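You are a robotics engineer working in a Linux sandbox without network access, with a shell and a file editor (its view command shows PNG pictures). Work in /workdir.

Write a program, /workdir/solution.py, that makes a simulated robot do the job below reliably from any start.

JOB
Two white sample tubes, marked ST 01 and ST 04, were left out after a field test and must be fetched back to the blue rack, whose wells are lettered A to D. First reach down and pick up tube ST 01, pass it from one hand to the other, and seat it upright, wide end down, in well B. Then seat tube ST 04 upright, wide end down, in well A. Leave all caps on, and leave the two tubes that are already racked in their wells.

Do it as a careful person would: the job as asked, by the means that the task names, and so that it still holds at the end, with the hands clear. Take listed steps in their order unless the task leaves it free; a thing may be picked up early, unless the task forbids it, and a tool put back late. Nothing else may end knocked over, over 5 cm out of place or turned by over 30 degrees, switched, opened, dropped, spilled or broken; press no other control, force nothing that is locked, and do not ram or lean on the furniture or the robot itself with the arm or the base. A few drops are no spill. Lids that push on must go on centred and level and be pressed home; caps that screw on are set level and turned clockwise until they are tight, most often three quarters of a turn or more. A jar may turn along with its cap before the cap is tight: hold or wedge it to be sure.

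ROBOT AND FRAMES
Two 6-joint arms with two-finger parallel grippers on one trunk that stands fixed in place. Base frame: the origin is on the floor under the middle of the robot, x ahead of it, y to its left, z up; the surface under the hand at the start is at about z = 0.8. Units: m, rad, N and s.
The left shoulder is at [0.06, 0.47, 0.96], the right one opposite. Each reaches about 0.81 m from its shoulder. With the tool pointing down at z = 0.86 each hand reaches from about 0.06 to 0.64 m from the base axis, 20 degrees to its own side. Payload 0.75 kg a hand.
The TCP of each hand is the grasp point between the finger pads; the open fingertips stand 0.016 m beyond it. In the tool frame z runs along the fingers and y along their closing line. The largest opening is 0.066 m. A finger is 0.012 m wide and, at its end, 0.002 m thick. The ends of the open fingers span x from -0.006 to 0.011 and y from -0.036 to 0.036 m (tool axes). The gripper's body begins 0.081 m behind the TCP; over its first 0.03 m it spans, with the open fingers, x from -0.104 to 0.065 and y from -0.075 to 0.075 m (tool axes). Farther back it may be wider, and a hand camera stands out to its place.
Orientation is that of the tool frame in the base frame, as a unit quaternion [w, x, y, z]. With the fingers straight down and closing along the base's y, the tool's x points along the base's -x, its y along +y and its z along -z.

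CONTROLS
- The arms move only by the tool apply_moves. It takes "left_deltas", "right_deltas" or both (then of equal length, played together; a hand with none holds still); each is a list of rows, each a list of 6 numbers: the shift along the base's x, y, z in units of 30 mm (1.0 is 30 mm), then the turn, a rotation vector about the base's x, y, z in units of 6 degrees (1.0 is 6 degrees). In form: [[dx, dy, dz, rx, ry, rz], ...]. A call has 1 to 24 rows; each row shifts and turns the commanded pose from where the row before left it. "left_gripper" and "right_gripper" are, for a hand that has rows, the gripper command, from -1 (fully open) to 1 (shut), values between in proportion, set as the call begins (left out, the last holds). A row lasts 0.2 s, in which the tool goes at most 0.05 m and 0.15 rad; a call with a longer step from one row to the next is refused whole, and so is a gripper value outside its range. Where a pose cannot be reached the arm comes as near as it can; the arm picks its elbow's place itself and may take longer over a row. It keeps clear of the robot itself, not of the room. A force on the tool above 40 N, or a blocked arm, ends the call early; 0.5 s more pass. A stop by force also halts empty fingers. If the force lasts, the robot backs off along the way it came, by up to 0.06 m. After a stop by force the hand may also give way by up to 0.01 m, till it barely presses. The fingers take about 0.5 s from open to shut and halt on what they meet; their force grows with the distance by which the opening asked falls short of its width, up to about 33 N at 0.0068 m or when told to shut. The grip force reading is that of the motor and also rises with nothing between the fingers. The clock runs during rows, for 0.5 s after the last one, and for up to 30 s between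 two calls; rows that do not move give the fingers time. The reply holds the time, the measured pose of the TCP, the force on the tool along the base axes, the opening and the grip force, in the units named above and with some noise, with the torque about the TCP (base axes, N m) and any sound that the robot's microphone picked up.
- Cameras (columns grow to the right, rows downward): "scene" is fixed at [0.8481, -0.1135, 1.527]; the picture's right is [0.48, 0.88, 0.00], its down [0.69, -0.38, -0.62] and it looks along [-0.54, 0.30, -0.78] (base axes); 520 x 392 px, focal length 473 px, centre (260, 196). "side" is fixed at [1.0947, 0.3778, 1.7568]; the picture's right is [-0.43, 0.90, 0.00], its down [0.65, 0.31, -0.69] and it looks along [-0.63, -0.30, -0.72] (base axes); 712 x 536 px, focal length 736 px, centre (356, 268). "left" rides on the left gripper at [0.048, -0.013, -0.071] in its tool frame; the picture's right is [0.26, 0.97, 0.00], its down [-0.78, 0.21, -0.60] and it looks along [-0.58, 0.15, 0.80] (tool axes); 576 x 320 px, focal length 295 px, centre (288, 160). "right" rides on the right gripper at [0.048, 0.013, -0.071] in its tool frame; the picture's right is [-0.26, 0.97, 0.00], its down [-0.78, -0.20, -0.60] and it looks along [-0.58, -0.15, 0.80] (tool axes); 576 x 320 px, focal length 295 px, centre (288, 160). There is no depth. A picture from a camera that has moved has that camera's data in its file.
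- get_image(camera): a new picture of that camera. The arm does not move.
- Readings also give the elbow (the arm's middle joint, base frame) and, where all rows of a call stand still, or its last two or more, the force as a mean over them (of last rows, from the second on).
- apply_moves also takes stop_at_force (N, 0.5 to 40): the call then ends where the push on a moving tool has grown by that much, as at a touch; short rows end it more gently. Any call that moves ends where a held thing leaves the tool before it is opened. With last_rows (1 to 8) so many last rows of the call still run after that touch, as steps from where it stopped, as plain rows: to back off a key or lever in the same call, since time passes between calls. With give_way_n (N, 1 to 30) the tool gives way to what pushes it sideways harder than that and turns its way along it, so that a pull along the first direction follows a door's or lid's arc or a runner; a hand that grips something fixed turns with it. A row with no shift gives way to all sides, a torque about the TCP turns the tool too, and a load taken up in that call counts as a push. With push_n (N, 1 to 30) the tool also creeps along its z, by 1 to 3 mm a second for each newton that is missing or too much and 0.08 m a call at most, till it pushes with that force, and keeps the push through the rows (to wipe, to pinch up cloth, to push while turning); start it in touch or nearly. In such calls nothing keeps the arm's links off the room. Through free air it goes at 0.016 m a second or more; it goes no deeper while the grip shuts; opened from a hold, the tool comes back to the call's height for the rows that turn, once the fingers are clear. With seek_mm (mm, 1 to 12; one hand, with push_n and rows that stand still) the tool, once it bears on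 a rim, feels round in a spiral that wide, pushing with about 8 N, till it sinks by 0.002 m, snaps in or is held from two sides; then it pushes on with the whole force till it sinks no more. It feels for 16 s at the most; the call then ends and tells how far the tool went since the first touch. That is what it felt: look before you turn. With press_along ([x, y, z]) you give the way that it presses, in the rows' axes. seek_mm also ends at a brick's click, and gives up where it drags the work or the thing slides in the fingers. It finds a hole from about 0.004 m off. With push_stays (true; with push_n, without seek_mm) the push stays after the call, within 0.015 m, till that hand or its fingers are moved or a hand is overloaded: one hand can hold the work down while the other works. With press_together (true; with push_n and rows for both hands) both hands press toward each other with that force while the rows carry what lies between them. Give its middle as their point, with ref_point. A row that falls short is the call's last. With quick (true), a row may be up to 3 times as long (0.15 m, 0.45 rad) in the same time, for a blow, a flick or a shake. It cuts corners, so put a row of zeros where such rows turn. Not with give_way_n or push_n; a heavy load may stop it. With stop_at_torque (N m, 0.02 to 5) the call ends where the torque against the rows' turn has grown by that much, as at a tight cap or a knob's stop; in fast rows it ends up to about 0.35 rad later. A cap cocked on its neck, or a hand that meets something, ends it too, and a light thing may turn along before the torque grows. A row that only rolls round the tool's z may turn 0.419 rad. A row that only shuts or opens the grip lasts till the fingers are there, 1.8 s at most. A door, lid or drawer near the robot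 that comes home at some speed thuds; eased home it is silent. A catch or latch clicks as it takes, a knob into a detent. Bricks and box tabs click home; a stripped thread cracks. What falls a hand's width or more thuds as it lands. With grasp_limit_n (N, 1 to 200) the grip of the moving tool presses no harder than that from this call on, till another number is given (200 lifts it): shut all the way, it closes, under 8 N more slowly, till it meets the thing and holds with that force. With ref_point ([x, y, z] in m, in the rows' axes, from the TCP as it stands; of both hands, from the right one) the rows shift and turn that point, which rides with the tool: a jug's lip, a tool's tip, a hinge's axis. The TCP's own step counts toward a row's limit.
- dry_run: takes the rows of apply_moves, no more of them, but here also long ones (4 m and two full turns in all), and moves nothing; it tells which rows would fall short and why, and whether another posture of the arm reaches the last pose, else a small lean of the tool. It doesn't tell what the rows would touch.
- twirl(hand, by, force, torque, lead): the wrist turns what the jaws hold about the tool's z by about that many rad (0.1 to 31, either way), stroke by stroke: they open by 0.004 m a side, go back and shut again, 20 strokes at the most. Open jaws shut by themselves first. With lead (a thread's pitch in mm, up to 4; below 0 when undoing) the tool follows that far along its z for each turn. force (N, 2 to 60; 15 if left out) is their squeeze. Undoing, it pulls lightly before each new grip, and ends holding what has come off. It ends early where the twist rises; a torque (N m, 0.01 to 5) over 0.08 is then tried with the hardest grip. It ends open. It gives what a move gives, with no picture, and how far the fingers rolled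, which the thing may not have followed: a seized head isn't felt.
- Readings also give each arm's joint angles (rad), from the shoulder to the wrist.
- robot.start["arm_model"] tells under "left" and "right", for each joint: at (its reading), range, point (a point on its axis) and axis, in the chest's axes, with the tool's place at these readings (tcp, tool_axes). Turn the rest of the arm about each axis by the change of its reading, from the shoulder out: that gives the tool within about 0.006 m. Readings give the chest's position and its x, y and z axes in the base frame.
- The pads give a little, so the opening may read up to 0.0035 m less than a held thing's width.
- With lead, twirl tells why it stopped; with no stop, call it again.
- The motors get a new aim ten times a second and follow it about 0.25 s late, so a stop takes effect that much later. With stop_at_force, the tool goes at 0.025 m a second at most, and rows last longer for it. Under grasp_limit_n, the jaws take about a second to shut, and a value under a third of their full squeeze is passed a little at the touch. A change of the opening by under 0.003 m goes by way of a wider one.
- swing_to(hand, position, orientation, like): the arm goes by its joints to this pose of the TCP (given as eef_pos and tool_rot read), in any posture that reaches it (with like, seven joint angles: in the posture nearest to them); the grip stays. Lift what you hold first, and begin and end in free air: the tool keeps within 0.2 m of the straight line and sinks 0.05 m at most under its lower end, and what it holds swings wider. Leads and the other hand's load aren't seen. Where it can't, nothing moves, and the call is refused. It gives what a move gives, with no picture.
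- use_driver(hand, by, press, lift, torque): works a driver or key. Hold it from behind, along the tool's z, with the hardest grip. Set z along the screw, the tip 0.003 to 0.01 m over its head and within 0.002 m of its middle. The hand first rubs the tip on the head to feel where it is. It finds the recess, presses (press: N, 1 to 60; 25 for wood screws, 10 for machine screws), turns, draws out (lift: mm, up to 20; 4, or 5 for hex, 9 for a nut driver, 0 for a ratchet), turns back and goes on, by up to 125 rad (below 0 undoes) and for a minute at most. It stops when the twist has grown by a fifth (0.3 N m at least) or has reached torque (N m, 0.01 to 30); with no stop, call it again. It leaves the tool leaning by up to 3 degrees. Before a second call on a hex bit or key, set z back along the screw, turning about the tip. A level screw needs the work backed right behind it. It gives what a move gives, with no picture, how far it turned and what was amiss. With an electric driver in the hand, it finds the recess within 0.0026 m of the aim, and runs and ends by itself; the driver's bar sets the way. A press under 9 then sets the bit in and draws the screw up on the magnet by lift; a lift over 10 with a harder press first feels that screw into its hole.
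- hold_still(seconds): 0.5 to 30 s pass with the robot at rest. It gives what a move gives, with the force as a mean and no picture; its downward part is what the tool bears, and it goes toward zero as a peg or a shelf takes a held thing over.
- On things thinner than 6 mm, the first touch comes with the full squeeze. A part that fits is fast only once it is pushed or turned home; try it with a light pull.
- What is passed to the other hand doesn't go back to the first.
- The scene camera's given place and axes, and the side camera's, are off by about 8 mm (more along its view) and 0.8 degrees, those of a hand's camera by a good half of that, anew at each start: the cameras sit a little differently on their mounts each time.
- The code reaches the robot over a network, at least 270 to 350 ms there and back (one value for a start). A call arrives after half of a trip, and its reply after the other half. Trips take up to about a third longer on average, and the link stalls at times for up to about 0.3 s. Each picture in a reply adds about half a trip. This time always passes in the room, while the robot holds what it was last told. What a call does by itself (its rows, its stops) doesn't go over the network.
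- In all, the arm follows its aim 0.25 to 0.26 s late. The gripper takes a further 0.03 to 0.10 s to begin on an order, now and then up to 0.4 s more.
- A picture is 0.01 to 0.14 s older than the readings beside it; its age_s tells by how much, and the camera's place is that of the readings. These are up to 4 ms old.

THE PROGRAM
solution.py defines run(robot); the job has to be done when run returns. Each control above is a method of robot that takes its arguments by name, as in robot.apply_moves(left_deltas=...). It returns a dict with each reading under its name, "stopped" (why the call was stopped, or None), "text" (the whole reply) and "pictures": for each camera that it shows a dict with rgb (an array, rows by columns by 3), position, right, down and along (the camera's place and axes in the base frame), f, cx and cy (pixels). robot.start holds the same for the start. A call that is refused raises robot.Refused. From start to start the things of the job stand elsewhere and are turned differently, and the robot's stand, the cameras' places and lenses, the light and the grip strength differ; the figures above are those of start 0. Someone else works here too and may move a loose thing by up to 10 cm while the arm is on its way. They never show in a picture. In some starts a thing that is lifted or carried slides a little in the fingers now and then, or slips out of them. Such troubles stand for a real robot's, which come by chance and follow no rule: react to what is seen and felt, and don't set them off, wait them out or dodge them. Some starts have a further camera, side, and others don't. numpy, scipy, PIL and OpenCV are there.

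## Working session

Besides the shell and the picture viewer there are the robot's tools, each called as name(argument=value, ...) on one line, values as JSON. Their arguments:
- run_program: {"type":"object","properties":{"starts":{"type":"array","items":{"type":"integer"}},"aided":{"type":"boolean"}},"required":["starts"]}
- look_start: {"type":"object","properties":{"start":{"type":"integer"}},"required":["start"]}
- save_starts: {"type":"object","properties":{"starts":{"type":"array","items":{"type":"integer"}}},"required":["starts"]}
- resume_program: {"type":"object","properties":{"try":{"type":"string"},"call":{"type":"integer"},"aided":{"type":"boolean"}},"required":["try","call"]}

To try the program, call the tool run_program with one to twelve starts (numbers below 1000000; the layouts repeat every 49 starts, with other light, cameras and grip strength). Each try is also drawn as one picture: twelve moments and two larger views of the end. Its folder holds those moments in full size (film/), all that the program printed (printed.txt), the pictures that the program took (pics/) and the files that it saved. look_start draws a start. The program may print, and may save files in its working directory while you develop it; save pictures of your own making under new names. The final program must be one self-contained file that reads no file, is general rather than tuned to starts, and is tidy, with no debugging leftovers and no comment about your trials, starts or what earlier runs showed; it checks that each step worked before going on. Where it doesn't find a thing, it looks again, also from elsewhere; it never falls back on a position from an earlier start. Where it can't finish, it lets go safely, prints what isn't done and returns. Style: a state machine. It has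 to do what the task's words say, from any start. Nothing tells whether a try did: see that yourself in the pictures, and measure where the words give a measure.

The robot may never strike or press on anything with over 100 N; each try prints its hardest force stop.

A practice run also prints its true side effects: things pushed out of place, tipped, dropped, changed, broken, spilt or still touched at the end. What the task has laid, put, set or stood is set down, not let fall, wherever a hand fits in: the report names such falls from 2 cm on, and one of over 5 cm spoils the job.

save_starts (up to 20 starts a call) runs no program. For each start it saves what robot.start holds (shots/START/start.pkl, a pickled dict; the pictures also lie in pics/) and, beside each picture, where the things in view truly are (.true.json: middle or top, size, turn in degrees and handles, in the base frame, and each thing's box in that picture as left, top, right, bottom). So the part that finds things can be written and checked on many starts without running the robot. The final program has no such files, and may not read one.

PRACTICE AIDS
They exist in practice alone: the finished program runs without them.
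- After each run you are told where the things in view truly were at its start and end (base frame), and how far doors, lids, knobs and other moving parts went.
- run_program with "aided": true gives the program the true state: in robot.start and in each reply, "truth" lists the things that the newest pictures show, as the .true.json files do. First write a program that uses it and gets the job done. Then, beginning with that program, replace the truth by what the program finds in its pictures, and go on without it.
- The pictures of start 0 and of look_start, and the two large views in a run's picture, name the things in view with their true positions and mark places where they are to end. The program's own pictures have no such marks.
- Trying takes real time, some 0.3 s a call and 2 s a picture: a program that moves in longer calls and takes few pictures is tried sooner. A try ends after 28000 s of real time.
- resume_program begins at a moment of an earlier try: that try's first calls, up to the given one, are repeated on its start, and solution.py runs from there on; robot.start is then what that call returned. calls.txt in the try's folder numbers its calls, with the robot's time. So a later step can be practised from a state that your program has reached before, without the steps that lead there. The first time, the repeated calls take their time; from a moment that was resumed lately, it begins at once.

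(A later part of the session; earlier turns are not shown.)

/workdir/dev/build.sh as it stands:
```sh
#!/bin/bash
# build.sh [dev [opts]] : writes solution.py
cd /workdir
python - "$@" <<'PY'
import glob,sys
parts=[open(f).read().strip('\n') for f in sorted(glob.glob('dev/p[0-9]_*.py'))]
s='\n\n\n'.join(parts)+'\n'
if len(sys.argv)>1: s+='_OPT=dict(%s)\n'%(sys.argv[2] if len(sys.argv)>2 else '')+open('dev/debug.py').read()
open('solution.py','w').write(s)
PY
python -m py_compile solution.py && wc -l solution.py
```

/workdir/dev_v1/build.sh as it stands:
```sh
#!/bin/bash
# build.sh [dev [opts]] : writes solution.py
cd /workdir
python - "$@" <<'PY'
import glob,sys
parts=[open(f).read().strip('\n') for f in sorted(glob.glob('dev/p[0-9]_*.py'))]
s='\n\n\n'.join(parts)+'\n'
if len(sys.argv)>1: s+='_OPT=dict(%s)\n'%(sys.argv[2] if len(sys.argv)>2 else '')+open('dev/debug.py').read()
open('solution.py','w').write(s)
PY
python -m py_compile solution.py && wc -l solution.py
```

run_program(starts=[35,36,38,39,40,42], aided=true)

```text
start 35: the program ran to its end; ended at 338 s after 215 calls; force stops 0; side effects: none; picture: runs/014_start35/film.png
truly, at the start (base frame, m): sample tube middle [0.521, 0.17, 0.895], turned 17.0 degrees; rack well B top [0.534, -0.082, 0.808], turned -90.0 degrees; sample tube middle [0.334, 0.081, 0.895], turned 92.0 degrees; rack well A top [0.534, -0.016, 0.808], turned -90.0 degrees; tube cap middle [0.334, 0.081, 0.986], turned 92.0 degrees; tube cap middle [0.521, 0.17, 0.986], turned 17.0 degrees; tube cap middle [0.534, -0.148, 0.995], turned -80.0 degrees; tube cap middle [0.534, -0.214, 0.995], turned -105.0 degrees; sample tube middle [0.534, -0.148, 0.903], turned -80.0 degrees; sample tube middle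 [0.534, -0.214, 0.903], turned -105.0 degrees; blue tube rack middle [0.53, -0.115, 0.819], turned -90.0 degrees; crust crumb middle [0.505, 0.209, 0.804], turned -71.0 degrees; crust crumb middle [0.519, 0.237, 0.804], turned -37.0 degrees; crust crumb middle [0.554, 0.321, 0.804], turned 0.0 degrees; crust crumb middle [0.584, 0.248, 0.804], turned 28.0 degrees; crust crumb middle [0.557, 0.365, 0.804], turned -38.0 degrees
truly, at the end (base frame, m): sample tube middle [0.536, -0.084, 0.903], turned -157.0 degrees; rack well B top [0.534, -0.082, 0.808], turned -90.0 degrees; sample tube middle [0.532, -0.018, 0.903], turned 72.0 degrees; rack well A top [0.534, -0.016, 0.808], turned -90.0 degrees; tube cap middle [0.534, -0.214, 0.995], turned -105.0 degrees; tube cap middle [0.534, -0.148, 0.995], turned -80.0 degrees; sample tube middle [0.534, -0.214, 0.903], turned -105.0 degrees; tube cap middle [0.536, -0.084, 0.995], turned -157.0 degrees; sample tube middle [0.534, -0.148, 0.903], turned -80.0 degrees; crust crumb middle [0.505, 0.209, 0.804], turned -71.0 degrees; grey rock core middle [0.545, -0.551, 0.809], turned -90.0 degrees; brown rock core middle [0.545, -0.591, 0.809], turned -90.0 degrees; white core tray middle [0.545, -0.59, 0.806], turned -90.0 degrees; tube cap middle [0.532, -0.018, 0.995], turned 72.0 degrees; cream rock core middle [0.545, -0.631, 0.809], turned -90.0 degrees
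truly, parts that move: tester power switch turns from 0 (shut) to 18 (open) degrees: -0 at the start, -0 to -0 on the way, -0 at the end
Both tubes are seated in their wells.

start 36: the program ran to its end; ended at 295 s after 182 calls; force stops 0; side effects: none; picture: runs/014_start36/film.png
truly, at the start (base frame, m): sample tube middle [0.591, 0.321, 0.895], turned -33.0 degrees; rack well B top [0.534, -0.082, 0.808], turned -90.0 degrees; sample tube middle [0.426, 0.141, 0.895], turned -177.0 degrees; rack well A top [0.534, -0.016, 0.808], turned -90.0 degrees; tube cap middle [0.591, 0.321, 0.986], turned -33.0 degrees; tube cap middle [0.426, 0.141, 0.986], turned -177.0 degrees; crust crumb middle [0.554, 0.321, 0.804], turned 0.0 degrees; crust crumb middle [0.557, 0.365, 0.804], turned -38.0 degrees; crust crumb middle [0.519, 0.237, 0.804], turned -37.0 degrees; tube cap middle [0.534, -0.148, 0.995], turned -80.0 degrees; crust crumb middle [0.505, 0.209, 0.804], turned -71.0 degrees; crust crumb middle [0.573, 0.44, 0.803], turned -72.0 degrees; crust crumb middle [0.584, 0.248, 0.804], turned 28.0 degrees; crust crumb middle [0.611, 0.256, 0.803], turned -60.0 degrees; crust crumb middle [0.618, 0.452, 0.803], turned -78.0 degrees; tube cap middle [0.534, -0.214, 0.995], turned -105.0 degrees
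truly, at the end (base frame, m): sample tube middle [0.534, -0.084, 0.903], turned 145.0 degrees; rack well B top [0.534, -0.082, 0.808], turned -90.0 degrees; sample tube middle [0.534, -0.017, 0.903], turned 147.0 degrees; rack well A top [0.534, -0.016, 0.808], turned -90.0 degrees; tube cap middle [0.534, -0.214, 0.995], turned -105.0 degrees; tube cap middle [0.534, -0.148, 0.995], turned -80.0 degrees; sample tube middle [0.534, -0.214, 0.903], turned -105.0 degrees; tube cap middle [0.534, -0.084, 0.995], turned 145.0 degrees; sample tube middle [0.534, -0.148, 0.903], turned -80.0 degrees; crust crumb middle [0.557, 0.365, 0.804], turned -38.0 degrees; crust crumb middle [0.554, 0.321, 0.804], turned 0.0 degrees; grey rock core middle [0.545, -0.551, 0.809], turned -90.0 degrees; tube cap middle [0.534, -0.017, 0.995], turned 147.0 degrees; crust crumb middle [0.584, 0.248, 0.804], turned 28.0 degrees; brown rock core middle [0.545, -0.591, 0.809], turned -90.0 degrees; white core tray middle [0.545, -0.59, 0.806], turned -90.0 degrees
truly, parts that move: tester power switch turns from 0 (shut) to 18 (open) degrees: -0 at the start, -0 to -0 on the way, -0 at the end; vent valve turns from 0 (shut) to 90 (open) degrees: 0 at the start, 0 to 0 on the way, 0 at the end
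Both tubes are seated in their wells.

start 38: the program ran to its end; ended at 305 s after 189 calls; force stops 0; side effects: none; picture: runs/014_start38/film.png
truly, at the start (base frame, m): sample tube middle [0.544, 0.348, 0.895], turned 130.0 degrees; rack well B top [0.584, -0.032, 0.808], turned -90.0 degrees; sample tube middle [0.448, 0.189, 0.895], turned 115.0 degrees; rack well A top [0.584, 0.034, 0.808], turned -90.0 degrees; tube cap middle [0.448, 0.189, 0.986], turned 115.0 degrees; tube cap middle [0.544, 0.348, 0.986], turned 130.0 degrees; tube cap middle [0.584, -0.098, 0.995], turned -80.0 degrees; tube cap middle [0.584, -0.164, 0.995], turned -105.0 degrees; crust crumb middle [0.555, 0.259, 0.804], turned -71.0 degrees; crust crumb middle [0.569, 0.287, 0.804], turned -37.0 degrees; sample tube middle [0.584, -0.098, 0.903], turned -80.0 degrees; crust crumb middle [0.604, 0.371, 0.804], turned 0.0 degrees; sample tube middle [0.584, -0.164, 0.903], turned -105.0 degrees; blue tube rack middle [0.58, -0.065, 0.819], turned -90.0 degrees; crust crumb middle [0.605, 0.247, 0.803], turned 88.0 degrees; crust crumb middle [0.614, 0.262, 0.803], turned 82.0 degrees
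truly, at the end (base frame, m): sample tube middle [0.585, -0.031, 0.903], turned -35.0 degrees; rack well B top [0.584, -0.032, 0.808], turned -90.0 degrees; sample tube middle [0.584, 0.034, 0.903], turned 75.0 degrees; rack well A top [0.584, 0.034, 0.808], turned -90.0 degrees; tube cap middle [0.584, -0.164, 0.995], turned -105.0 degrees; tube cap middle [0.584, -0.098, 0.995], turned -80.0 degrees; crust crumb middle [0.569, 0.287, 0.804], turned -37.0 degrees; crust crumb middle [0.555, 0.259, 0.804], turned -71.0 degrees; sample tube middle [0.584, -0.164, 0.903], turned -105.0 degrees; crust crumb middle [0.604, 0.371, 0.804], turned 0.0 degrees; crust crumb middle [0.607, 0.415, 0.804], turned -38.0 degrees; grey rock core middle [0.595, -0.501, 0.809], turned -90.0 degrees; brown rock core middle [0.595, -0.541, 0.809], turned -90.0 degrees; crust crumb middle [0.605, 0.247, 0.803], turned 88.0 degrees; crust crumb middle [0.614, 0.262, 0.803], turned 82.0 degrees; white core tray middle [0.595, -0.54, 0.806], turned -90.0 degrees
truly, parts that move: tester lid turns from 0 (shut) to 100 (open) degrees: -0 at the start, -0 to -0 on the way, -0 at the end
Both tubes are seated in their wells.

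start 39: the program ran to its end; ended at 309 s after 198 calls; force stops 0; side effects: none; picture: runs/014_start39/film.png
truly, at the start (base frame, m): sample tube middle [0.607, 0.299, 0.895], turned 106.0 degrees; rack well B top [0.534, -0.082, 0.808], turned -90.0 degrees; sample tube middle [0.373, 0.166, 0.895], turned -105.0 degrees; rack well A top [0.534, -0.016, 0.808], turned -90.0 degrees; tube cap middle [0.373, 0.166, 0.986], turned -105.0 degrees; tube cap middle [0.534, -0.148, 0.995], turned -80.0 degrees; tube cap middle [0.534, -0.214, 0.995], turned -105.0 degrees; sample tube middle [0.534, -0.148, 0.903], turned -80.0 degrees; sample tube middle [0.534, -0.214, 0.903], turned -105.0 degrees; blue tube rack middle [0.53, -0.115, 0.819], turned -90.0 degrees; gravel stone middle [0.487, 0.776, 0.805], turned 44.0 degrees; pebble middle [0.496, 0.813, 0.804], turned -47.0 degrees; gravel stone middle [0.497, 0.79, 0.803], turned -33.0 degrees; gravel stone middle [0.493, 0.839, 0.805], turned -20.0 degrees; gravel stone middle [0.486, 0.866, 0.804], turned 48.0 degrees; pebble middle [0.504, 0.86, 0.804], turned -50.0 degrees
truly, at the end (base frame, m): sample tube middle [0.535, -0.082, 0.903], turned -82.0 degrees; rack well B top [0.534, -0.082, 0.808], turned -90.0 degrees; sample tube middle [0.533, -0.018, 0.903], turned 115.0 degrees; rack well A top [0.534, -0.016, 0.808], turned -90.0 degrees; tube cap middle [0.534, -0.214, 0.995], turned -105.0 degrees; tube cap middle [0.534, -0.148, 0.995], turned -80.0 degrees; sample tube middle [0.534, -0.214, 0.903], turned -105.0 degrees; tube cap middle [0.535, -0.082, 0.995], turned -82.0 degrees; sample tube middle [0.534, -0.148, 0.903], turned -80.0 degrees; grey rock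 core middle [0.545, -0.551, 0.809], turned -90.0 degrees; crust crumb middle [0.584, 0.248, 0.804], turned 28.0 degrees; brown rock core middle [0.545, -0.591, 0.809], turned -90.0 degrees; white core tray middle [0.545, -0.59, 0.806], turned -90.0 degrees; tube cap middle [0.533, -0.018, 0.995], turned 115.0 degrees; cream rock core middle [0.545, -0.631, 0.809], turned -90.0 degrees
truly, parts that move: tester power switch turns from 0 (shut) to 18 (open) degrees: -0 at the start, -0 to -0 on the way, -0 at the end; vent valve turns from 0 (shut) to 90 (open) degrees: 0 at the start, 0 to 0 on the way, 0 at the end; tester lid turns from 0 (shut) to 100 (open) degrees: -0 at the start, -0 to -0 on the way, -0 at the end
Both tubes are seated in their wells.

start 40: the program ran to its end; ended at 277 s after 179 calls; force stops 0; side effects: none; picture: runs/014_start40/film.png
truly, at the start (base frame, m): sample tube middle [0.548, 0.295, 0.895], turned 17.0 degrees; rack well B top [0.584, -0.082, 0.808], turned -90.0 degrees; sample tube middle [0.442, 0.116, 0.895], turned 19.0 degrees; rack well A top [0.584, -0.016, 0.808], turned -90.0 degrees; tube cap middle [0.442, 0.116, 0.986], turned 19.0 degrees; tube cap middle [0.548, 0.295, 0.986], turned 17.0 degrees; tube cap middle [0.584, -0.148, 0.995], turned -80.0 degrees; tube cap middle [0.584, -0.214, 0.995], turned -105.0 degrees; sample tube middle [0.584, -0.148, 0.903], turned -80.0 degrees; crust crumb middle [0.555, 0.209, 0.804], turned -71.0 degrees; crust crumb middle [0.569, 0.237, 0.804], turned -37.0 degrees; sample tube middle [0.584, -0.214, 0.903], turned -105.0 degrees; crust crumb middle [0.604, 0.321, 0.804], turned 0.0 degrees; blue tube rack middle [0.58, -0.115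, 0.819], turned -90.0 degrees; crust crumb middle [0.607, 0.365, 0.804], turned -38.0 degrees; crust crumb middle [0.614, 0.212, 0.803], turned 82.0 degrees
truly, at the end (base frame, m): sample tube middle [0.584, -0.082, 0.903], turned -151.0 degrees; rack well B top [0.584, -0.082, 0.808], turned -90.0 degrees; sample tube middle [0.583, -0.015, 0.903], turned -9.0 degrees; rack well A top [0.584, -0.016, 0.808], turned -90.0 degrees; tube cap middle [0.584, -0.214, 0.995], turned -105.0 degrees; tube cap middle [0.584, -0.148, 0.995], turned -80.0 degrees; sample tube middle [0.584, -0.214, 0.903], turned -105.0 degrees; tube cap middle [0.584, -0.082, 0.995], turned -151.0 degrees; crust crumb middle [0.607, 0.365, 0.804], turned -38.0 degrees; crust crumb middle [0.604, 0.321, 0.804], turned 0.0 degrees; crust crumb middle [0.569, 0.237, 0.804], turned -37.0 degrees; sample tube middle [0.584, -0.148, 0.903], turned -80.0 degrees; crust crumb middle [0.555, 0.209, 0.804], turned -71.0 degrees; grey rock core middle [0.595, -0.551, 0.809], turned -90.0 degrees; crust crumb middle [0.634, 0.248, 0.804], turned 28.0 degrees; brown rock core middle [0.595, -0.591, 0.809], turned -90.0 degrees
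truly, parts that move: tester power switch turns from 0 (shut) to 18 (open) degrees: -0 at the start, -0 to -0 on the way, -0 at the end
Both tubes are seated in their wells.

start 42: the program ran to its end; ended at 319 s after 212 calls; force stops 0; side effects: none; picture: runs/014_start42/film.png
truly, at the start (base frame, m): sample tube middle [0.543, 0.293, 0.895], turned 82.0 degrees; rack well B top [0.584, -0.032, 0.808], turned -90.0 degrees; sample tube middle [0.363, 0.165, 0.895], turned 150.0 degrees; rack well A top [0.584, 0.034, 0.808], turned -90.0 degrees; tube cap middle [0.363, 0.165, 0.986], turned 150.0 degrees; tube cap middle [0.543, 0.293, 0.986], turned 82.0 degrees; tube cap middle [0.584, -0.098, 0.995], turned -80.0 degrees; sample tube middle [0.584, -0.098, 0.903], turned -80.0 degrees; tube cap middle [0.584, -0.164, 0.995], turned -105.0 degrees; blue tube rack middle [0.58, -0.065, 0.819], turned -90.0 degrees; sample tube middle [0.584, -0.164, 0.903], turned -105.0 degrees; crust crumb middle [0.555, 0.259, 0.804], turned -71.0 degrees; crust crumb middle [0.569, 0.287, 0.804], turned -37.0 degrees; crust crumb middle [0.604, 0.371, 0.804], turned 0.0 degrees; crust crumb middle [0.614, 0.262, 0.803], turned 82.0 degrees; crust crumb middle [0.607, 0.415, 0.804], turned -38.0 degrees
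truly, at the end (base frame, m): sample tube middle [0.585, -0.032, 0.903], turned -80.0 degrees; rack well B top [0.584, -0.032, 0.808], turned -90.0 degrees; sample tube middle [0.584, 0.032, 0.903], turned -143.0 degrees; rack well A top [0.584, 0.034, 0.808], turned -90.0 degrees; tube cap middle [0.584, -0.164, 0.995], turned -105.0 degrees; tube cap middle [0.584, -0.098, 0.995], turned -80.0 degrees; crust crumb middle [0.569, 0.287, 0.804], turned -37.0 degrees; crust crumb middle [0.555, 0.259, 0.804], turned -71.0 degrees; sample tube middle [0.584, -0.164, 0.903], turned -105.0 degrees; crust crumb middle [0.604, 0.371, 0.804], turned 0.0 degrees; crust crumb middle [0.607, 0.415, 0.804], turned -38.0 degrees; grey rock core middle [0.595, -0.501, 0.809], turned -90.0 degrees; brown rock core middle [0.595, -0.541, 0.809], turned -90.0 degrees; crust crumb middle [0.614, 0.262, 0.803], turned 82.0 degrees; white core tray middle [0.595, -0.54, 0.806], turned -90.0 degrees; crust crumb middle [0.634, 0.298, 0.804], turned 28.0 degrees
truly, parts that move: tester power switch turns from 0 (shut) to 18 (open) degrees: -0 at the start, -0 to -0 on the way, -0 at the end; tester lid turns from 0 (shut) to 100 (open) degrees: -0 at the start, -0 to -0 on the way, -0 at the end
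Both tubes are seated in their wells.
```

```bash
cd /workdir; python dev/dig.py 014; cd dev; ./build.sh dev "drop=['hover']"
```

```text
014_start35 337.5s real 713 cpu 43 pics 89 align [5, 4] err max 2.9 grips 141 16 152 |
014_start36 293.7s real 641 cpu 35 pics 76 align [3, 3] err max 2.8 grips 134 172 151 |
014_start38 304.2s real 637 cpu 38 pics 80 align [3, 3] err max 1.8 grips 132 167 145 |
014_start39 308.1s real 668 cpu 39 pics 87 align [3, 3] err max 1.6 grips 139 166 147 |
014_start40 276.8s real 600 cpu 33 pics 73 align [3, 3] err max 1.6 grips 141 162 146 |
014_start42 318.1s real 680 cpu 40 pics 92 align [3, 3] err max 2.0 grips 136 162 142 |
2004 solution.py
```

run_program(starts=[44,45,46], aided=true)

```text
start 44: the program ran to its end; ended at 293 s after 191 calls; force stops 0; side effects: none; picture: runs/015_start44/film.png
truly, at the start (base frame, m): sample tube middle [0.505, 0.308, 0.895], turned -82.0 degrees; rack well B top [0.534, -0.032, 0.808], turned -90.0 degrees; sample tube middle [0.305, 0.14, 0.895], turned -109.0 degrees; rack well A top [0.534, 0.034, 0.808], turned -90.0 degrees; tube cap middle [0.505, 0.308, 0.986], turned -82.0 degrees; tube cap middle [0.305, 0.14, 0.986], turned -109.0 degrees; tube cap middle [0.534, -0.098, 0.995], turned -80.0 degrees; sample tube middle [0.534, -0.098, 0.903], turned -80.0 degrees; tube cap middle [0.534, -0.164, 0.995], turned -105.0 degrees; crust crumb middle [0.52, 0.285, 0.804], turned -39.0 degrees; crust crumb middle [0.554, 0.371, 0.804], turned 0.0 degrees; crust crumb middle [0.505, 0.259, 0.804], turned -71.0 degrees; blue tube rack middle [0.53, -0.065, 0.819], turned -90.0 degrees; crust crumb middle [0.557, 0.415, 0.804], turned -38.0 degrees;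 sample tube middle [0.534, -0.164, 0.903], turned -105.0 degrees; crust crumb middle [0.564, 0.262, 0.803], turned 82.0 degrees
truly, at the end (base frame, m): sample tube middle [0.533, -0.033, 0.903], turned 148.0 degrees; rack well B top [0.534, -0.032, 0.808], turned -90.0 degrees; sample tube middle [0.533, 0.036, 0.903], turned 108.0 degrees; rack well A top [0.534, 0.034, 0.808], turned -90.0 degrees; tube cap middle [0.534, -0.164, 0.995], turned -105.0 degrees; tube cap middle [0.534, -0.098, 0.995], turned -80.0 degrees; crust crumb middle [0.52, 0.285, 0.804], turned -39.0 degrees; crust crumb middle [0.554, 0.371, 0.804], turned 0.0 degrees; crust crumb middle [0.505, 0.259, 0.804], turned -71.0 degrees; crust crumb middle [0.557, 0.415, 0.804], turned -38.0 degrees; sample tube middle [0.534, -0.164, 0.903], turned -105.0 degrees; grey rock core middle [0.545, -0.501, 0.809], turned -90.0 degrees; crust crumb middle [0.564, 0.262, 0.803], turned 82.0 degrees; crust crumb middle [0.584, 0.298, 0.804], turned 28.0 degrees; crust crumb middle [0.555, 0.247, 0.803], turned 88.0 degrees; tube cap middle [0.533, 0.036, 0.995], turned 108.0 degrees
Both tubes are seated in their wells.

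start 45: the program ran to its end; ended at 357 s after 210 calls; force stops 0; side effects: none; picture: runs/015_start45/film.png
truly, at the start (base frame, m): sample tube middle [0.556, 0.218, 0.895], turned 25.0 degrees; rack well B top [0.534, -0.032, 0.808], turned -90.0 degrees; sample tube middle [0.416, 0.185, 0.895], turned 141.0 degrees; rack well A top [0.534, 0.034, 0.808], turned -90.0 degrees; tube cap middle [0.416, 0.185, 0.986], turned 141.0 degrees; tube cap middle [0.556, 0.218, 0.986], turned 25.0 degrees; tube cap middle [0.534, -0.098, 0.995], turned -80.0 degrees; tube cap middle [0.534, -0.164, 0.995], turned -105.0 degrees; crust crumb middle [0.505, 0.259, 0.804], turned -71.0 degrees; crust crumb middle [0.519, 0.287, 0.804], turned -37.0 degrees; sample tube middle [0.534, -0.098, 0.903], turned -80.0 degrees; crust crumb middle [0.554, 0.371, 0.804], turned 0.0 degrees; sample tube middle [0.534, -0.164, 0.903], turned -105.0 degrees; crust crumb middle [0.564, 0.262, 0.803], turned 82.0 degrees; crust crumb middle [0.584, 0.298, 0.804], turned 28.0 degrees; crust crumb middle [0.557, 0.415, 0.804], turned -38.0 degrees
truly, at the end (base frame, m): sample tube middle [0.534, -0.031, 0.903], turned -46.0 degrees; rack well B top [0.534, -0.032, 0.808], turned -90.0 degrees; sample tube middle [0.534, 0.034, 0.903], turned 9.0 degrees; rack well A top [0.534, 0.034, 0.808], turned -90.0 degrees; tube cap middle [0.534, -0.164, 0.995], turned -105.0 degrees; tube cap middle [0.534, -0.098, 0.995], turned -80.0 degrees; crust crumb middle [0.519, 0.287, 0.804], turned -37.0 degrees; crust crumb middle [0.554, 0.371, 0.804], turned 0.0 degrees; crust crumb middle [0.505, 0.259, 0.804], turned -71.0 degrees; crust crumb middle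 [0.557, 0.415, 0.804], turned -38.0 degrees; sample tube middle [0.534, -0.164, 0.903], turned -105.0 degrees; grey rock core middle [0.545, -0.501, 0.809], turned -90.0 degrees; crust crumb middle [0.564, 0.262, 0.803], turned 82.0 degrees; crust crumb middle [0.584, 0.298, 0.804], turned 28.0 degrees; brown rock core middle [0.545, -0.541, 0.809], turned -90.0 degrees; white core tray middle [0.545, -0.54, 0.806], turned -90.0 degrees
truly, parts that move: tester power switch turns from 0 (shut) to 18 (open) degrees: -0 at the start, -0 to -0 on the way, -0 at the end
Could not line the tube up with its well: the tube cannot be made out at the rack
Both tubes are seated in their wells.

start 46: the program ran to its end; ended at 309 s after 204 calls; force stops 0; side effects: none; picture: runs/015_start46/film.png
truly, at the start (base frame, m): sample tube middle [0.614, 0.289, 0.895], turned -93.0 degrees; rack well B top [0.584, -0.082, 0.808], turned -90.0 degrees; sample tube middle [0.407, 0.156, 0.895], turned -159.0 degrees; rack well A top [0.584, -0.016, 0.808], turned -90.0 degrees; tube cap middle [0.407, 0.156, 0.986], turned -159.0 degrees; tube cap middle [0.584, -0.148, 0.995], turned -80.0 degrees; tube cap middle [0.614, 0.289, 0.986], turned -93.0 degrees; sample tube middle [0.584, -0.148, 0.903], turned -80.0 degrees; tube cap middle [0.584, -0.214, 0.995], turned -105.0 degrees; blue tube rack middle [0.58, -0.115, 0.819], turned -90.0 degrees; sample tube middle [0.584, -0.214, 0.903], turned -105.0 degrees; crust crumb middle [0.555, 0.209, 0.804], turned -71.0 degrees; crust crumb middle [0.569, 0.237, 0.804], turned -37.0 degrees; crust crumb middle [0.604, 0.321, 0.804], turned 0.0 degrees; crust crumb middle [0.607, 0.365,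 0.804], turned -38.0 degrees; crust crumb middle [0.614, 0.212, 0.803], turned 82.0 degrees
truly, at the end (base frame, m): sample tube middle [0.586, -0.08, 0.903], turned 119.0 degrees; rack well B top [0.584, -0.082, 0.808], turned -90.0 degrees; sample tube middle [0.582, -0.017, 0.903], turned 145.0 degrees; rack well A top [0.584, -0.016, 0.808], turned -90.0 degrees; tube cap middle [0.584, -0.214, 0.995], turned -105.0 degrees; tube cap middle [0.584, -0.148, 0.995], turned -80.0 degrees; sample tube middle [0.584, -0.214, 0.903], turned -105.0 degrees; tube cap middle [0.586, -0.08, 0.995], turned 119.0 degrees; crust crumb middle [0.607, 0.365, 0.804], turned -38.0 degrees; sample tube middle [0.584, -0.148, 0.903], turned -80.0 degrees; crust crumb middle [0.556, 0.552, 0.803], turned -69.0 degrees; crust crumb middle [0.604, 0.321, 0.804], turned 0.0 degrees; crust crumb middle [0.569, 0.237, 0.804], turned -37.0 degrees; crust crumb middle [0.555, 0.209, 0.804], turned -71.0 degrees; crust crumb middle [0.623, 0.44, 0.803], turned -72.0 degrees; grey rock core middle [0.595, -0.551, 0.809], turned -90.0 degrees
Both tubes are seated in their wells.
```

```bash
cd /workdir; python dev/dig.py 015; for s in 44 45 46; do echo == $s; grep -A7 "TEST DROP" runs/015_start$s/log.txt | cut -c1-190; done; grep -B22 -A3 "SETBACK" runs/015_start45/log.txt | cut -c1-190
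```

```text
015_start44 292.5s real 755 cpu 46 pics 91 align [3, 3] err max 1.4 grips 138 162 15 | HOVE:#65 TEST DROP HOVE:#66 TEXT heard: thud HOVE: #70 REFUSED swing_to it found no way there; nothing moved [59.4, 35.9, 0.0, 55.0, -7 HOVE:trk17FF HOVE:trk18FF HOVE:trk19F HOVE:trk20F HOVE:trk21F HOVE:trk34FF HOVE:trk35FF
015_start45 356.5s real 912 cpu 63 pics 103 align [3, 0, 3] err max 1.3 grips 141 163 151 | LIFT:trk9FF LIFT:trk10FF LIFT:trk11F HOVE: #62 TEST DROP HOVE:trk18FF HOVE:trk19FF HOVE:trk20F HOVE:trk21F HOVE:trk22F HOVE:trk35FF HOVE:trk36FF ALIG:trk38rFF ALIG:trk39rFF ALIG:trk40rF ALIG:trk41rF ALIG:trk42rF ALIG:trk44FF ALIG:trk45FF ALIG:trk46r ALIG:trk47r ALIG: #160 !! SETBACK the tube cannot be made out at the rack
015_start46 307.8s real 785 cpu 45 pics 93 align [3, 3] err max 2.4 grips 132 161 14 | HOVE: #67 TEST DROP HOVE:trk17FF HOVE: #151 REFUSED swing_to it found no way there; nothing moved [31.8, 38.0, 0.0, 50.4, 7
== 44
  90.7 #65 TEST DROP
  94.3 #66 TEXT heard: thud
  96.5 #67   route right 3 cpu 0.2 q [59.4, 36.2, 55.0, -73.8, 68.5, 81.1] p [ 0.508 -0.024  1.111]
 100.1 #69   arrived right miss [3.9, 0.4, 5.7] dq [-0.1, 0.1, -0.8, 0.7, 0.2, -0.8]
 101.9 #70 REFUSED swing_to it found no way there; nothing moved [59.4, 35.9, 0.0, 55.0, -73.8, 68.5, 81.1]
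 104.8 #71   arrived right miss [-0.2, 1.4, 9.1] dq [0.2, 0.0, -1.2, -0.6, 0.4, 0.1]
 104.8 #72   truth new [([0.509, -0.035, 1.012], 3)]
 104.8 #73   track 17 FF None
== 45
 103.7 #62 TEST DROP
 109.8 #64   route right 4 cpu 0.1 q [60.3, 38.9, 44.3, -63.6, 73.5, 71.1] p [ 0.502 -0.027  1.115]
 112.5 #65   arrived right miss [1.4, 2.9, 6.2] dq [0.2, 0.0, -0.9, 0.2, 0.2, 0.2]
 122.8 #67   arrived right miss [-0.5, -0.0, 7.5] dq [0.2, -0.2, -0.5, -1.0, -0.1, 0.5]
 125.6 #68   arrived right miss [2.0, -0.4, 9.1] dq [-0.1, -0.3, -0.6, -0.7, -0.5, 0.0]
 125.6 #69   truth new [([0.49, -0.034, 1.022], 3)]
 125.6 #70   track 18 FF None
 125.6 #70   track 19 FF None
== 46
 100.9 #67 TEST DROP
 107.0 #69   route right 3 cpu 0.2 q [54.9, 38.6, 50.3, -73.7, 68.1, 85.9] p [ 0.559 -0.074  1.112]
 109.5 #70   arrived right miss [4.8, 3.1, 8.0] dq [-0.2, 0.1, -1.3, 0.2, -0.2, 0.1]
 109.5 #71   truth new [([0.324, 0.04, 0.942], 2)]
 115.2 #74   arrived right miss [1.8, -1.9, 9.3] dq [-0.2, 0.0, -1.3, -0.6, 0.5, -0.0]
 115.2 #75   truth new [([0.549, -0.076, 1.029], 4)]
 115.2 #76   track 17 FF None
 115.2 #76   track 18 FF ('like 0.77 63/76', [-7.2, -1.9, -79.0], [1.3, 1.6, -0.1])
 264.0 #155   arrived left miss [-0.2, -1.2, 5.0] dq [0.0, -0.4, 0.1, 0.9, -0.2, -0.6]
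 264.0 #155 == OBSERVE left ST 04
 264.0 #155   route right 2 cpu 0.0 q [59.0, 31.7, 63.5, -25.4, 67.4, 53.4] p [ 0.402 -0.02   0.978]
 270.1 #156   arrived right miss [1.4, 3.5, 6.4] dq [0.2, -0.2, -0.5, -0.6, -0.4, 0.3]
 270.1 #157   rack right (73, 101, [-17.8, 1.0, -10.2])
 270.1 #157   error right [-0.9, 0.9, 4.1] [2.0, 1.5, -3.6] misfit [-11.8, -2.4, -1.4]
 270.1 #157 == ALIGN left ST 04
 270.1 #158   rack right (69, 89, [0.2, 0.1, 0.0])
 270.1 #158   error right [-0.3, 1.1, 4.6] [1.9, 1.7, -3.6] misfit [-10.8, -1.7, -1.5]
 270.1 #159   truth new [([0.534, 0.051, 0.969], 4)]
 270.1 #159   rack F (63, 66, [0.0, -0.0, -0.1])
 270.1 #160   rack F (89, 102, [-0.2, -0.0, -0.3])
 270.1 #160   track 38 rFF None
 270.1 #160   track 39 rFF None
 270.1 #160   track 40 rF None
 270.1 #160   track 41 rF None
 270.1 #160   track 42 rF None
 270.1 #160   track 43 rF ('like 0.58 47/64', [0.1, -77.7, -69.4], [-3.2, 1.1, -0.1])
 270.1 #160   track 44 FF None
 270.1 #160   track 45 FF None
 270.1 #160   track 46 r None
 270.1 #160   track 47 r None
 270.1 #160 !! SETBACK the tube cannot be made out at the rack
 270.1 #160 == DRAW_BACK left ST 04
 280.1 #161   glided right lead [0.1, -0.5, -0.7, -0.2, 0.0, -0.2] miss [-0.3, -0.7, 2.4] [0.1, 0.2, 0.3]
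 283.2 #162   glided left lead [0.0, -0.2, -1.3, 0.4, 0.4, 0.2] miss [-0.4, -0.7, 4.8] [-0.3, -0.3, -0.4]
```

```bash
cd /workdir; grep -n "CHOOSE" runs/015_start45/log.txt; awk 'NR>=195 && NR<=236' runs/015_start45/log.txt | cut -c1-170; grep -A32 "SETBACK" runs/015_start45/log.txt | cut -c1-190 | tail -28; cat dev/rep.py
```

```text
21:   0.0 #6 == CHOOSE None None
172: 187.3 #116 == CHOOSE right ST 01
250: 283.2 #164 == CHOOSE left ST 04
325: 342.6 #207 == CHOOSE left ST 04
 232.8 #139   error left [0.9, -0.9, 6.5] [0.5, 0.3, -3.6] misfit [-0.4, 0.7, -0.8]
 232.8 #139   glided left lead [-0.2, -2.5, 0.1, -0.6, -0.0, 0.1] miss [-0.6, -0.5, 0.2] [-0.1, 0.1, -0.2]
 235.8 #140   closed left 0.0151
 235.8 #140 == LIFT left ST 04
 239.9 #142   glided left lead [-0.1, -2.7, -1.0, -0.6, 0.3, -0.1] miss [-0.4, -1.3, -0.1] [-0.3, -0.0, 0.1]
 239.9 #143   truth new [([0.417, 0.186, 0.946], 1)]
 239.9 #144   track 34 FF ('like 0.55 64/73', [-0.2, -0.5, 0.0], [0.3, -0.1, -0.0])
 239.9 #144   error left [0.2, -1.2, 6.6] [0.6, 0.6, -3.3] misfit [-0.3, 0.4, -0.7]
 239.9 #144   grip left h 125.1 off [3.8, -1.0] pitch 35.8 roll -0.3 0.0151
 239.9 #144 == HOVER left ST 04
 239.9 #144   route left 3 cpu 0.1 q [26.9, 42.2, 24.6, 47.0, 80.6, -51.4] p [0.529 0.063 1.143]
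 243.5 #145   arrived left miss [2.4, 0.7, 9.6] dq [-0.2, -0.6, -0.9, -0.5, 0.5, -0.3]
 253.4 #147   arrived left miss [0.2, -0.5, 9.3] dq [-0.2, 0.5, -2.3, 0.6, 0.4, 0.4]
 253.4 #148   truth new [([0.533, 0.07, 1.103], 4)]
 253.4 #149   track 35 FF None
 253.4 #149   track 36 FF None
 253.4 #149   track 37 F ('like 0.22 9/9', [-0.4, 2.9, 1.9], [-0.8, -3.2, -0.1])
 253.4 #149   error left [-5.7, -1.9, -4.8] [5.4, -2.4, -3.0] misfit [-0.0, -0.3, -1.5]
 253.4 #149   grip left h 125.1 off [3.8, -1.0] pitch 35.8 roll -0.3 0.015
 253.4 #149   route left 3 cpu 0.0 q [28.7, 38.8, 57.3, 54.1, 59.8, -73.0] p [0.529 0.045 1.008]
 258.4 #151   arrived left miss [0.2, -0.7, 6.0] dq [-0.0, -0.2, -0.5, 0.6, -0.2, 0.1]
 258.4 #152   truth new [([0.536, 0.076, 1.084], 4)]
 261.4 #153   arrived left miss [-1.3, -2.2, 4.1] dq [0.2, -0.2, 0.0, 0.5, -0.3, -0.2]
 261.4 #154   truth new [([0.54, 0.061, 1.031], 3)]
 264.0 #155   arrived left miss [-0.2, -1.2, 5.0] dq [0.0, -0.4, 0.1, 0.9, -0.2, -0.6]
 264.0 #155 == OBSERVE left ST 04
 264.0 #155   route right 2 cpu 0.0 q [59.0, 31.7, 63.5, -25.4, 67.4, 53.4] p [ 0.402 -0.02   0.978]
 270.1 #156   arrived right miss [1.4, 3.5, 6.4] dq [0.2, -0.2, -0.5, -0.6, -0.4, 0.3]
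 270.1 #157   rack right (73, 101, [-17.8, 1.0, -10.2])
 270.1 #157   error right [-0.9, 0.9, 4.1] [2.0, 1.5, -3.6] misfit [-11.8, -2.4, -1.4]
 270.1 #157 == ALIGN left ST 04
 270.1 #158   rack right (69, 89, [0.2, 0.1, 0.0])
 270.1 #158   error right [-0.3, 1.1, 4.6] [1.9, 1.7, -3.6] misfit [-10.8, -1.7, -1.5]
 270.1 #159   truth new [([0.534, 0.051, 0.969], 4)]
 270.1 #159   rack F (63, 66, [0.0, -0.0, -0.1])
 270.1 #160   rack F (89, 102, [-0.2, -0.0, -0.3])
 270.1 #160   track 38 rFF None
 270.1 #160   track 39 rFF None
 270.1 #160   track 40 rF None
 270.1 #160   track 41 rF None
 270.1 #160   track 42 rF None
 270.1 #160   track 43 rF ('like 0.58 47/64', [0.1, -77.7, -69.4], [-3.2, 1.1, -0.1])
 283.2 #163   truth new [([0.534, 0.051, 1.05], 4)]
 283.2 #164   rack F (90, 105, [0.0, -0.2, -0.4])
 283.2 #164   rack F (99, 116, [-0.3, -0.0, -0.4])
 283.2 #164   stock [ 0.529 -0.063  0.8  ] [('ST 04', [0.528, 0.052, 0.957], [0.02, -0.02, 1.0]), ('ST 01', [0.53, -0.03, 0.808], [0.0, 0.0, 1.0])] []
 283.2 #164 == CHOOSE left ST 04
 283.2 #164 == HOVER left ST 04
 283.2 #164   route left 2 cpu 0.0 q [31.0, 27.0, 51.5, 38.7, 59.4, -43.9] p [0.521 0.061 1.143]
 290.1 #165   arrived left miss [0.3, -1.7, 2.9] dq [0.1, 0.0, -0.4, 0.0, -0.4, 0.2]
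 290.1 #166   truth new [([0.524, 0.067, 1.109], 3)]
 290.1 #167   track 48 FF ('like 0.50 57/70', [1.7, 1.1, 0.7], [0.6, -2.6, -0.1])
 290.1 #167   error left [-4.6, -1.8, -4.6] [5.3, -1.3, -3.4] misfit [-0.3, 0.1, 0.1]
 290.1 #167   grip left h 125.1 off [3.8, -1.0] pitch 35.8 roll -0.3 0.015
 290.1 #167   route left 3 cpu 0.1 q [32.0, 31.0, 71.4, 52.1, 40.5, -63.8] p [0.531 0.044 1.008]
 294.5 #169   arrived left miss [1.9, -0.5, 2.9] dq [-0.1, 0.1, -0.3, 0.4, -0.3, -0.1]
 294.5 #170   truth new [([0.534, 0.062, 1.056], 3)]
 297.0 #171   arrived left miss [2.6, -0.3, 3.0] dq [-0.1, -0.0, -0.3, 0.3, -0.2, 0.4]
 297.0 #172   truth new [([0.542, 0.063, 1.004], 3)]
 299.3 #173   arrived left miss [0.9, -2.3, 3.4] dq [0.2, -0.1, -0.3, 0.0, -0.5, 0.2]
 299.3 #173 == OBSERVE left ST 04
 299.3 #173   route right 2 cpu 0.0 q [46.1, 24.7, 70.8, 11.5, 66.6, -12.8] p [ 0.401 -0.056  0.989]
 303.9 #175   arrived right miss [1.6, -0.4, 2.1] dq [-0.2, -0.2, -0.1, 0.1, 0.0, -0.1]
 303.9 #176   rack right (61, 82, [0.1, -5.0, -0.6])
 303.9 #176   error right [-1.6, 2.0, 1.5] [0.3, 1.9, -4.1] misfit [-5.3, -4.5, -4.1]
 303.9 #176 == ALIGN left ST 04
 303.9 #177   rack right (62, 81, [0.1, 0.1, -0.3])
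 303.9 #177   error right [-2.0, 1.9, 1.6] [0.2, 1.9, -4.0] misfit [-5.1, -4.0, -4.0]
 303.9 #178   rack F (72, 81, [0.1, 0.1, 0.2])
 303.9 #179   rack F (91, 103, [-0.0, 0.0, 0.0])
from lib import *
def replies(run):
    f=open(run+'/replies.pkl','rb'); out=[]
    while True:
        try: out.append(pickle.load(f))
        except EOFError: return out
def trk(run,k):
    d=pickle.load(open(f'{run}/trk{k:03d}.pkl','rb')); vs=[]
    for im,p,R,f,c in d['views']:
        v=View.__new__(View); v.image=im.astype(np.float32); v.camera=Pose(p,R); v.f=f; v.centre=c; vs.append(v)
    return vs,Pose(*d['expected']),d['got'] and Pose(*d['got']),d
if __name__=='__main__':
    run=sys.argv[1]; ims=[]
    for k in eval(sys.argv[2]):
        vs,e,g,d=trk(run,k)
        for v in vs: ims.append((draw(v,[tube_edges(g or e,v)],2,int(sys.argv[4]) if len(sys.argv)>4 else None),f'{k} {"got" if g else "EXP"}'))
    c=int(sys.argv[3]) if len(sys.argv)>3 else 3
    mont(ims,'/workdir/dev/m0.png',c,1500//c,int(1500//c*(.56 if len(sys.argv)<5 else 1.2)))
```

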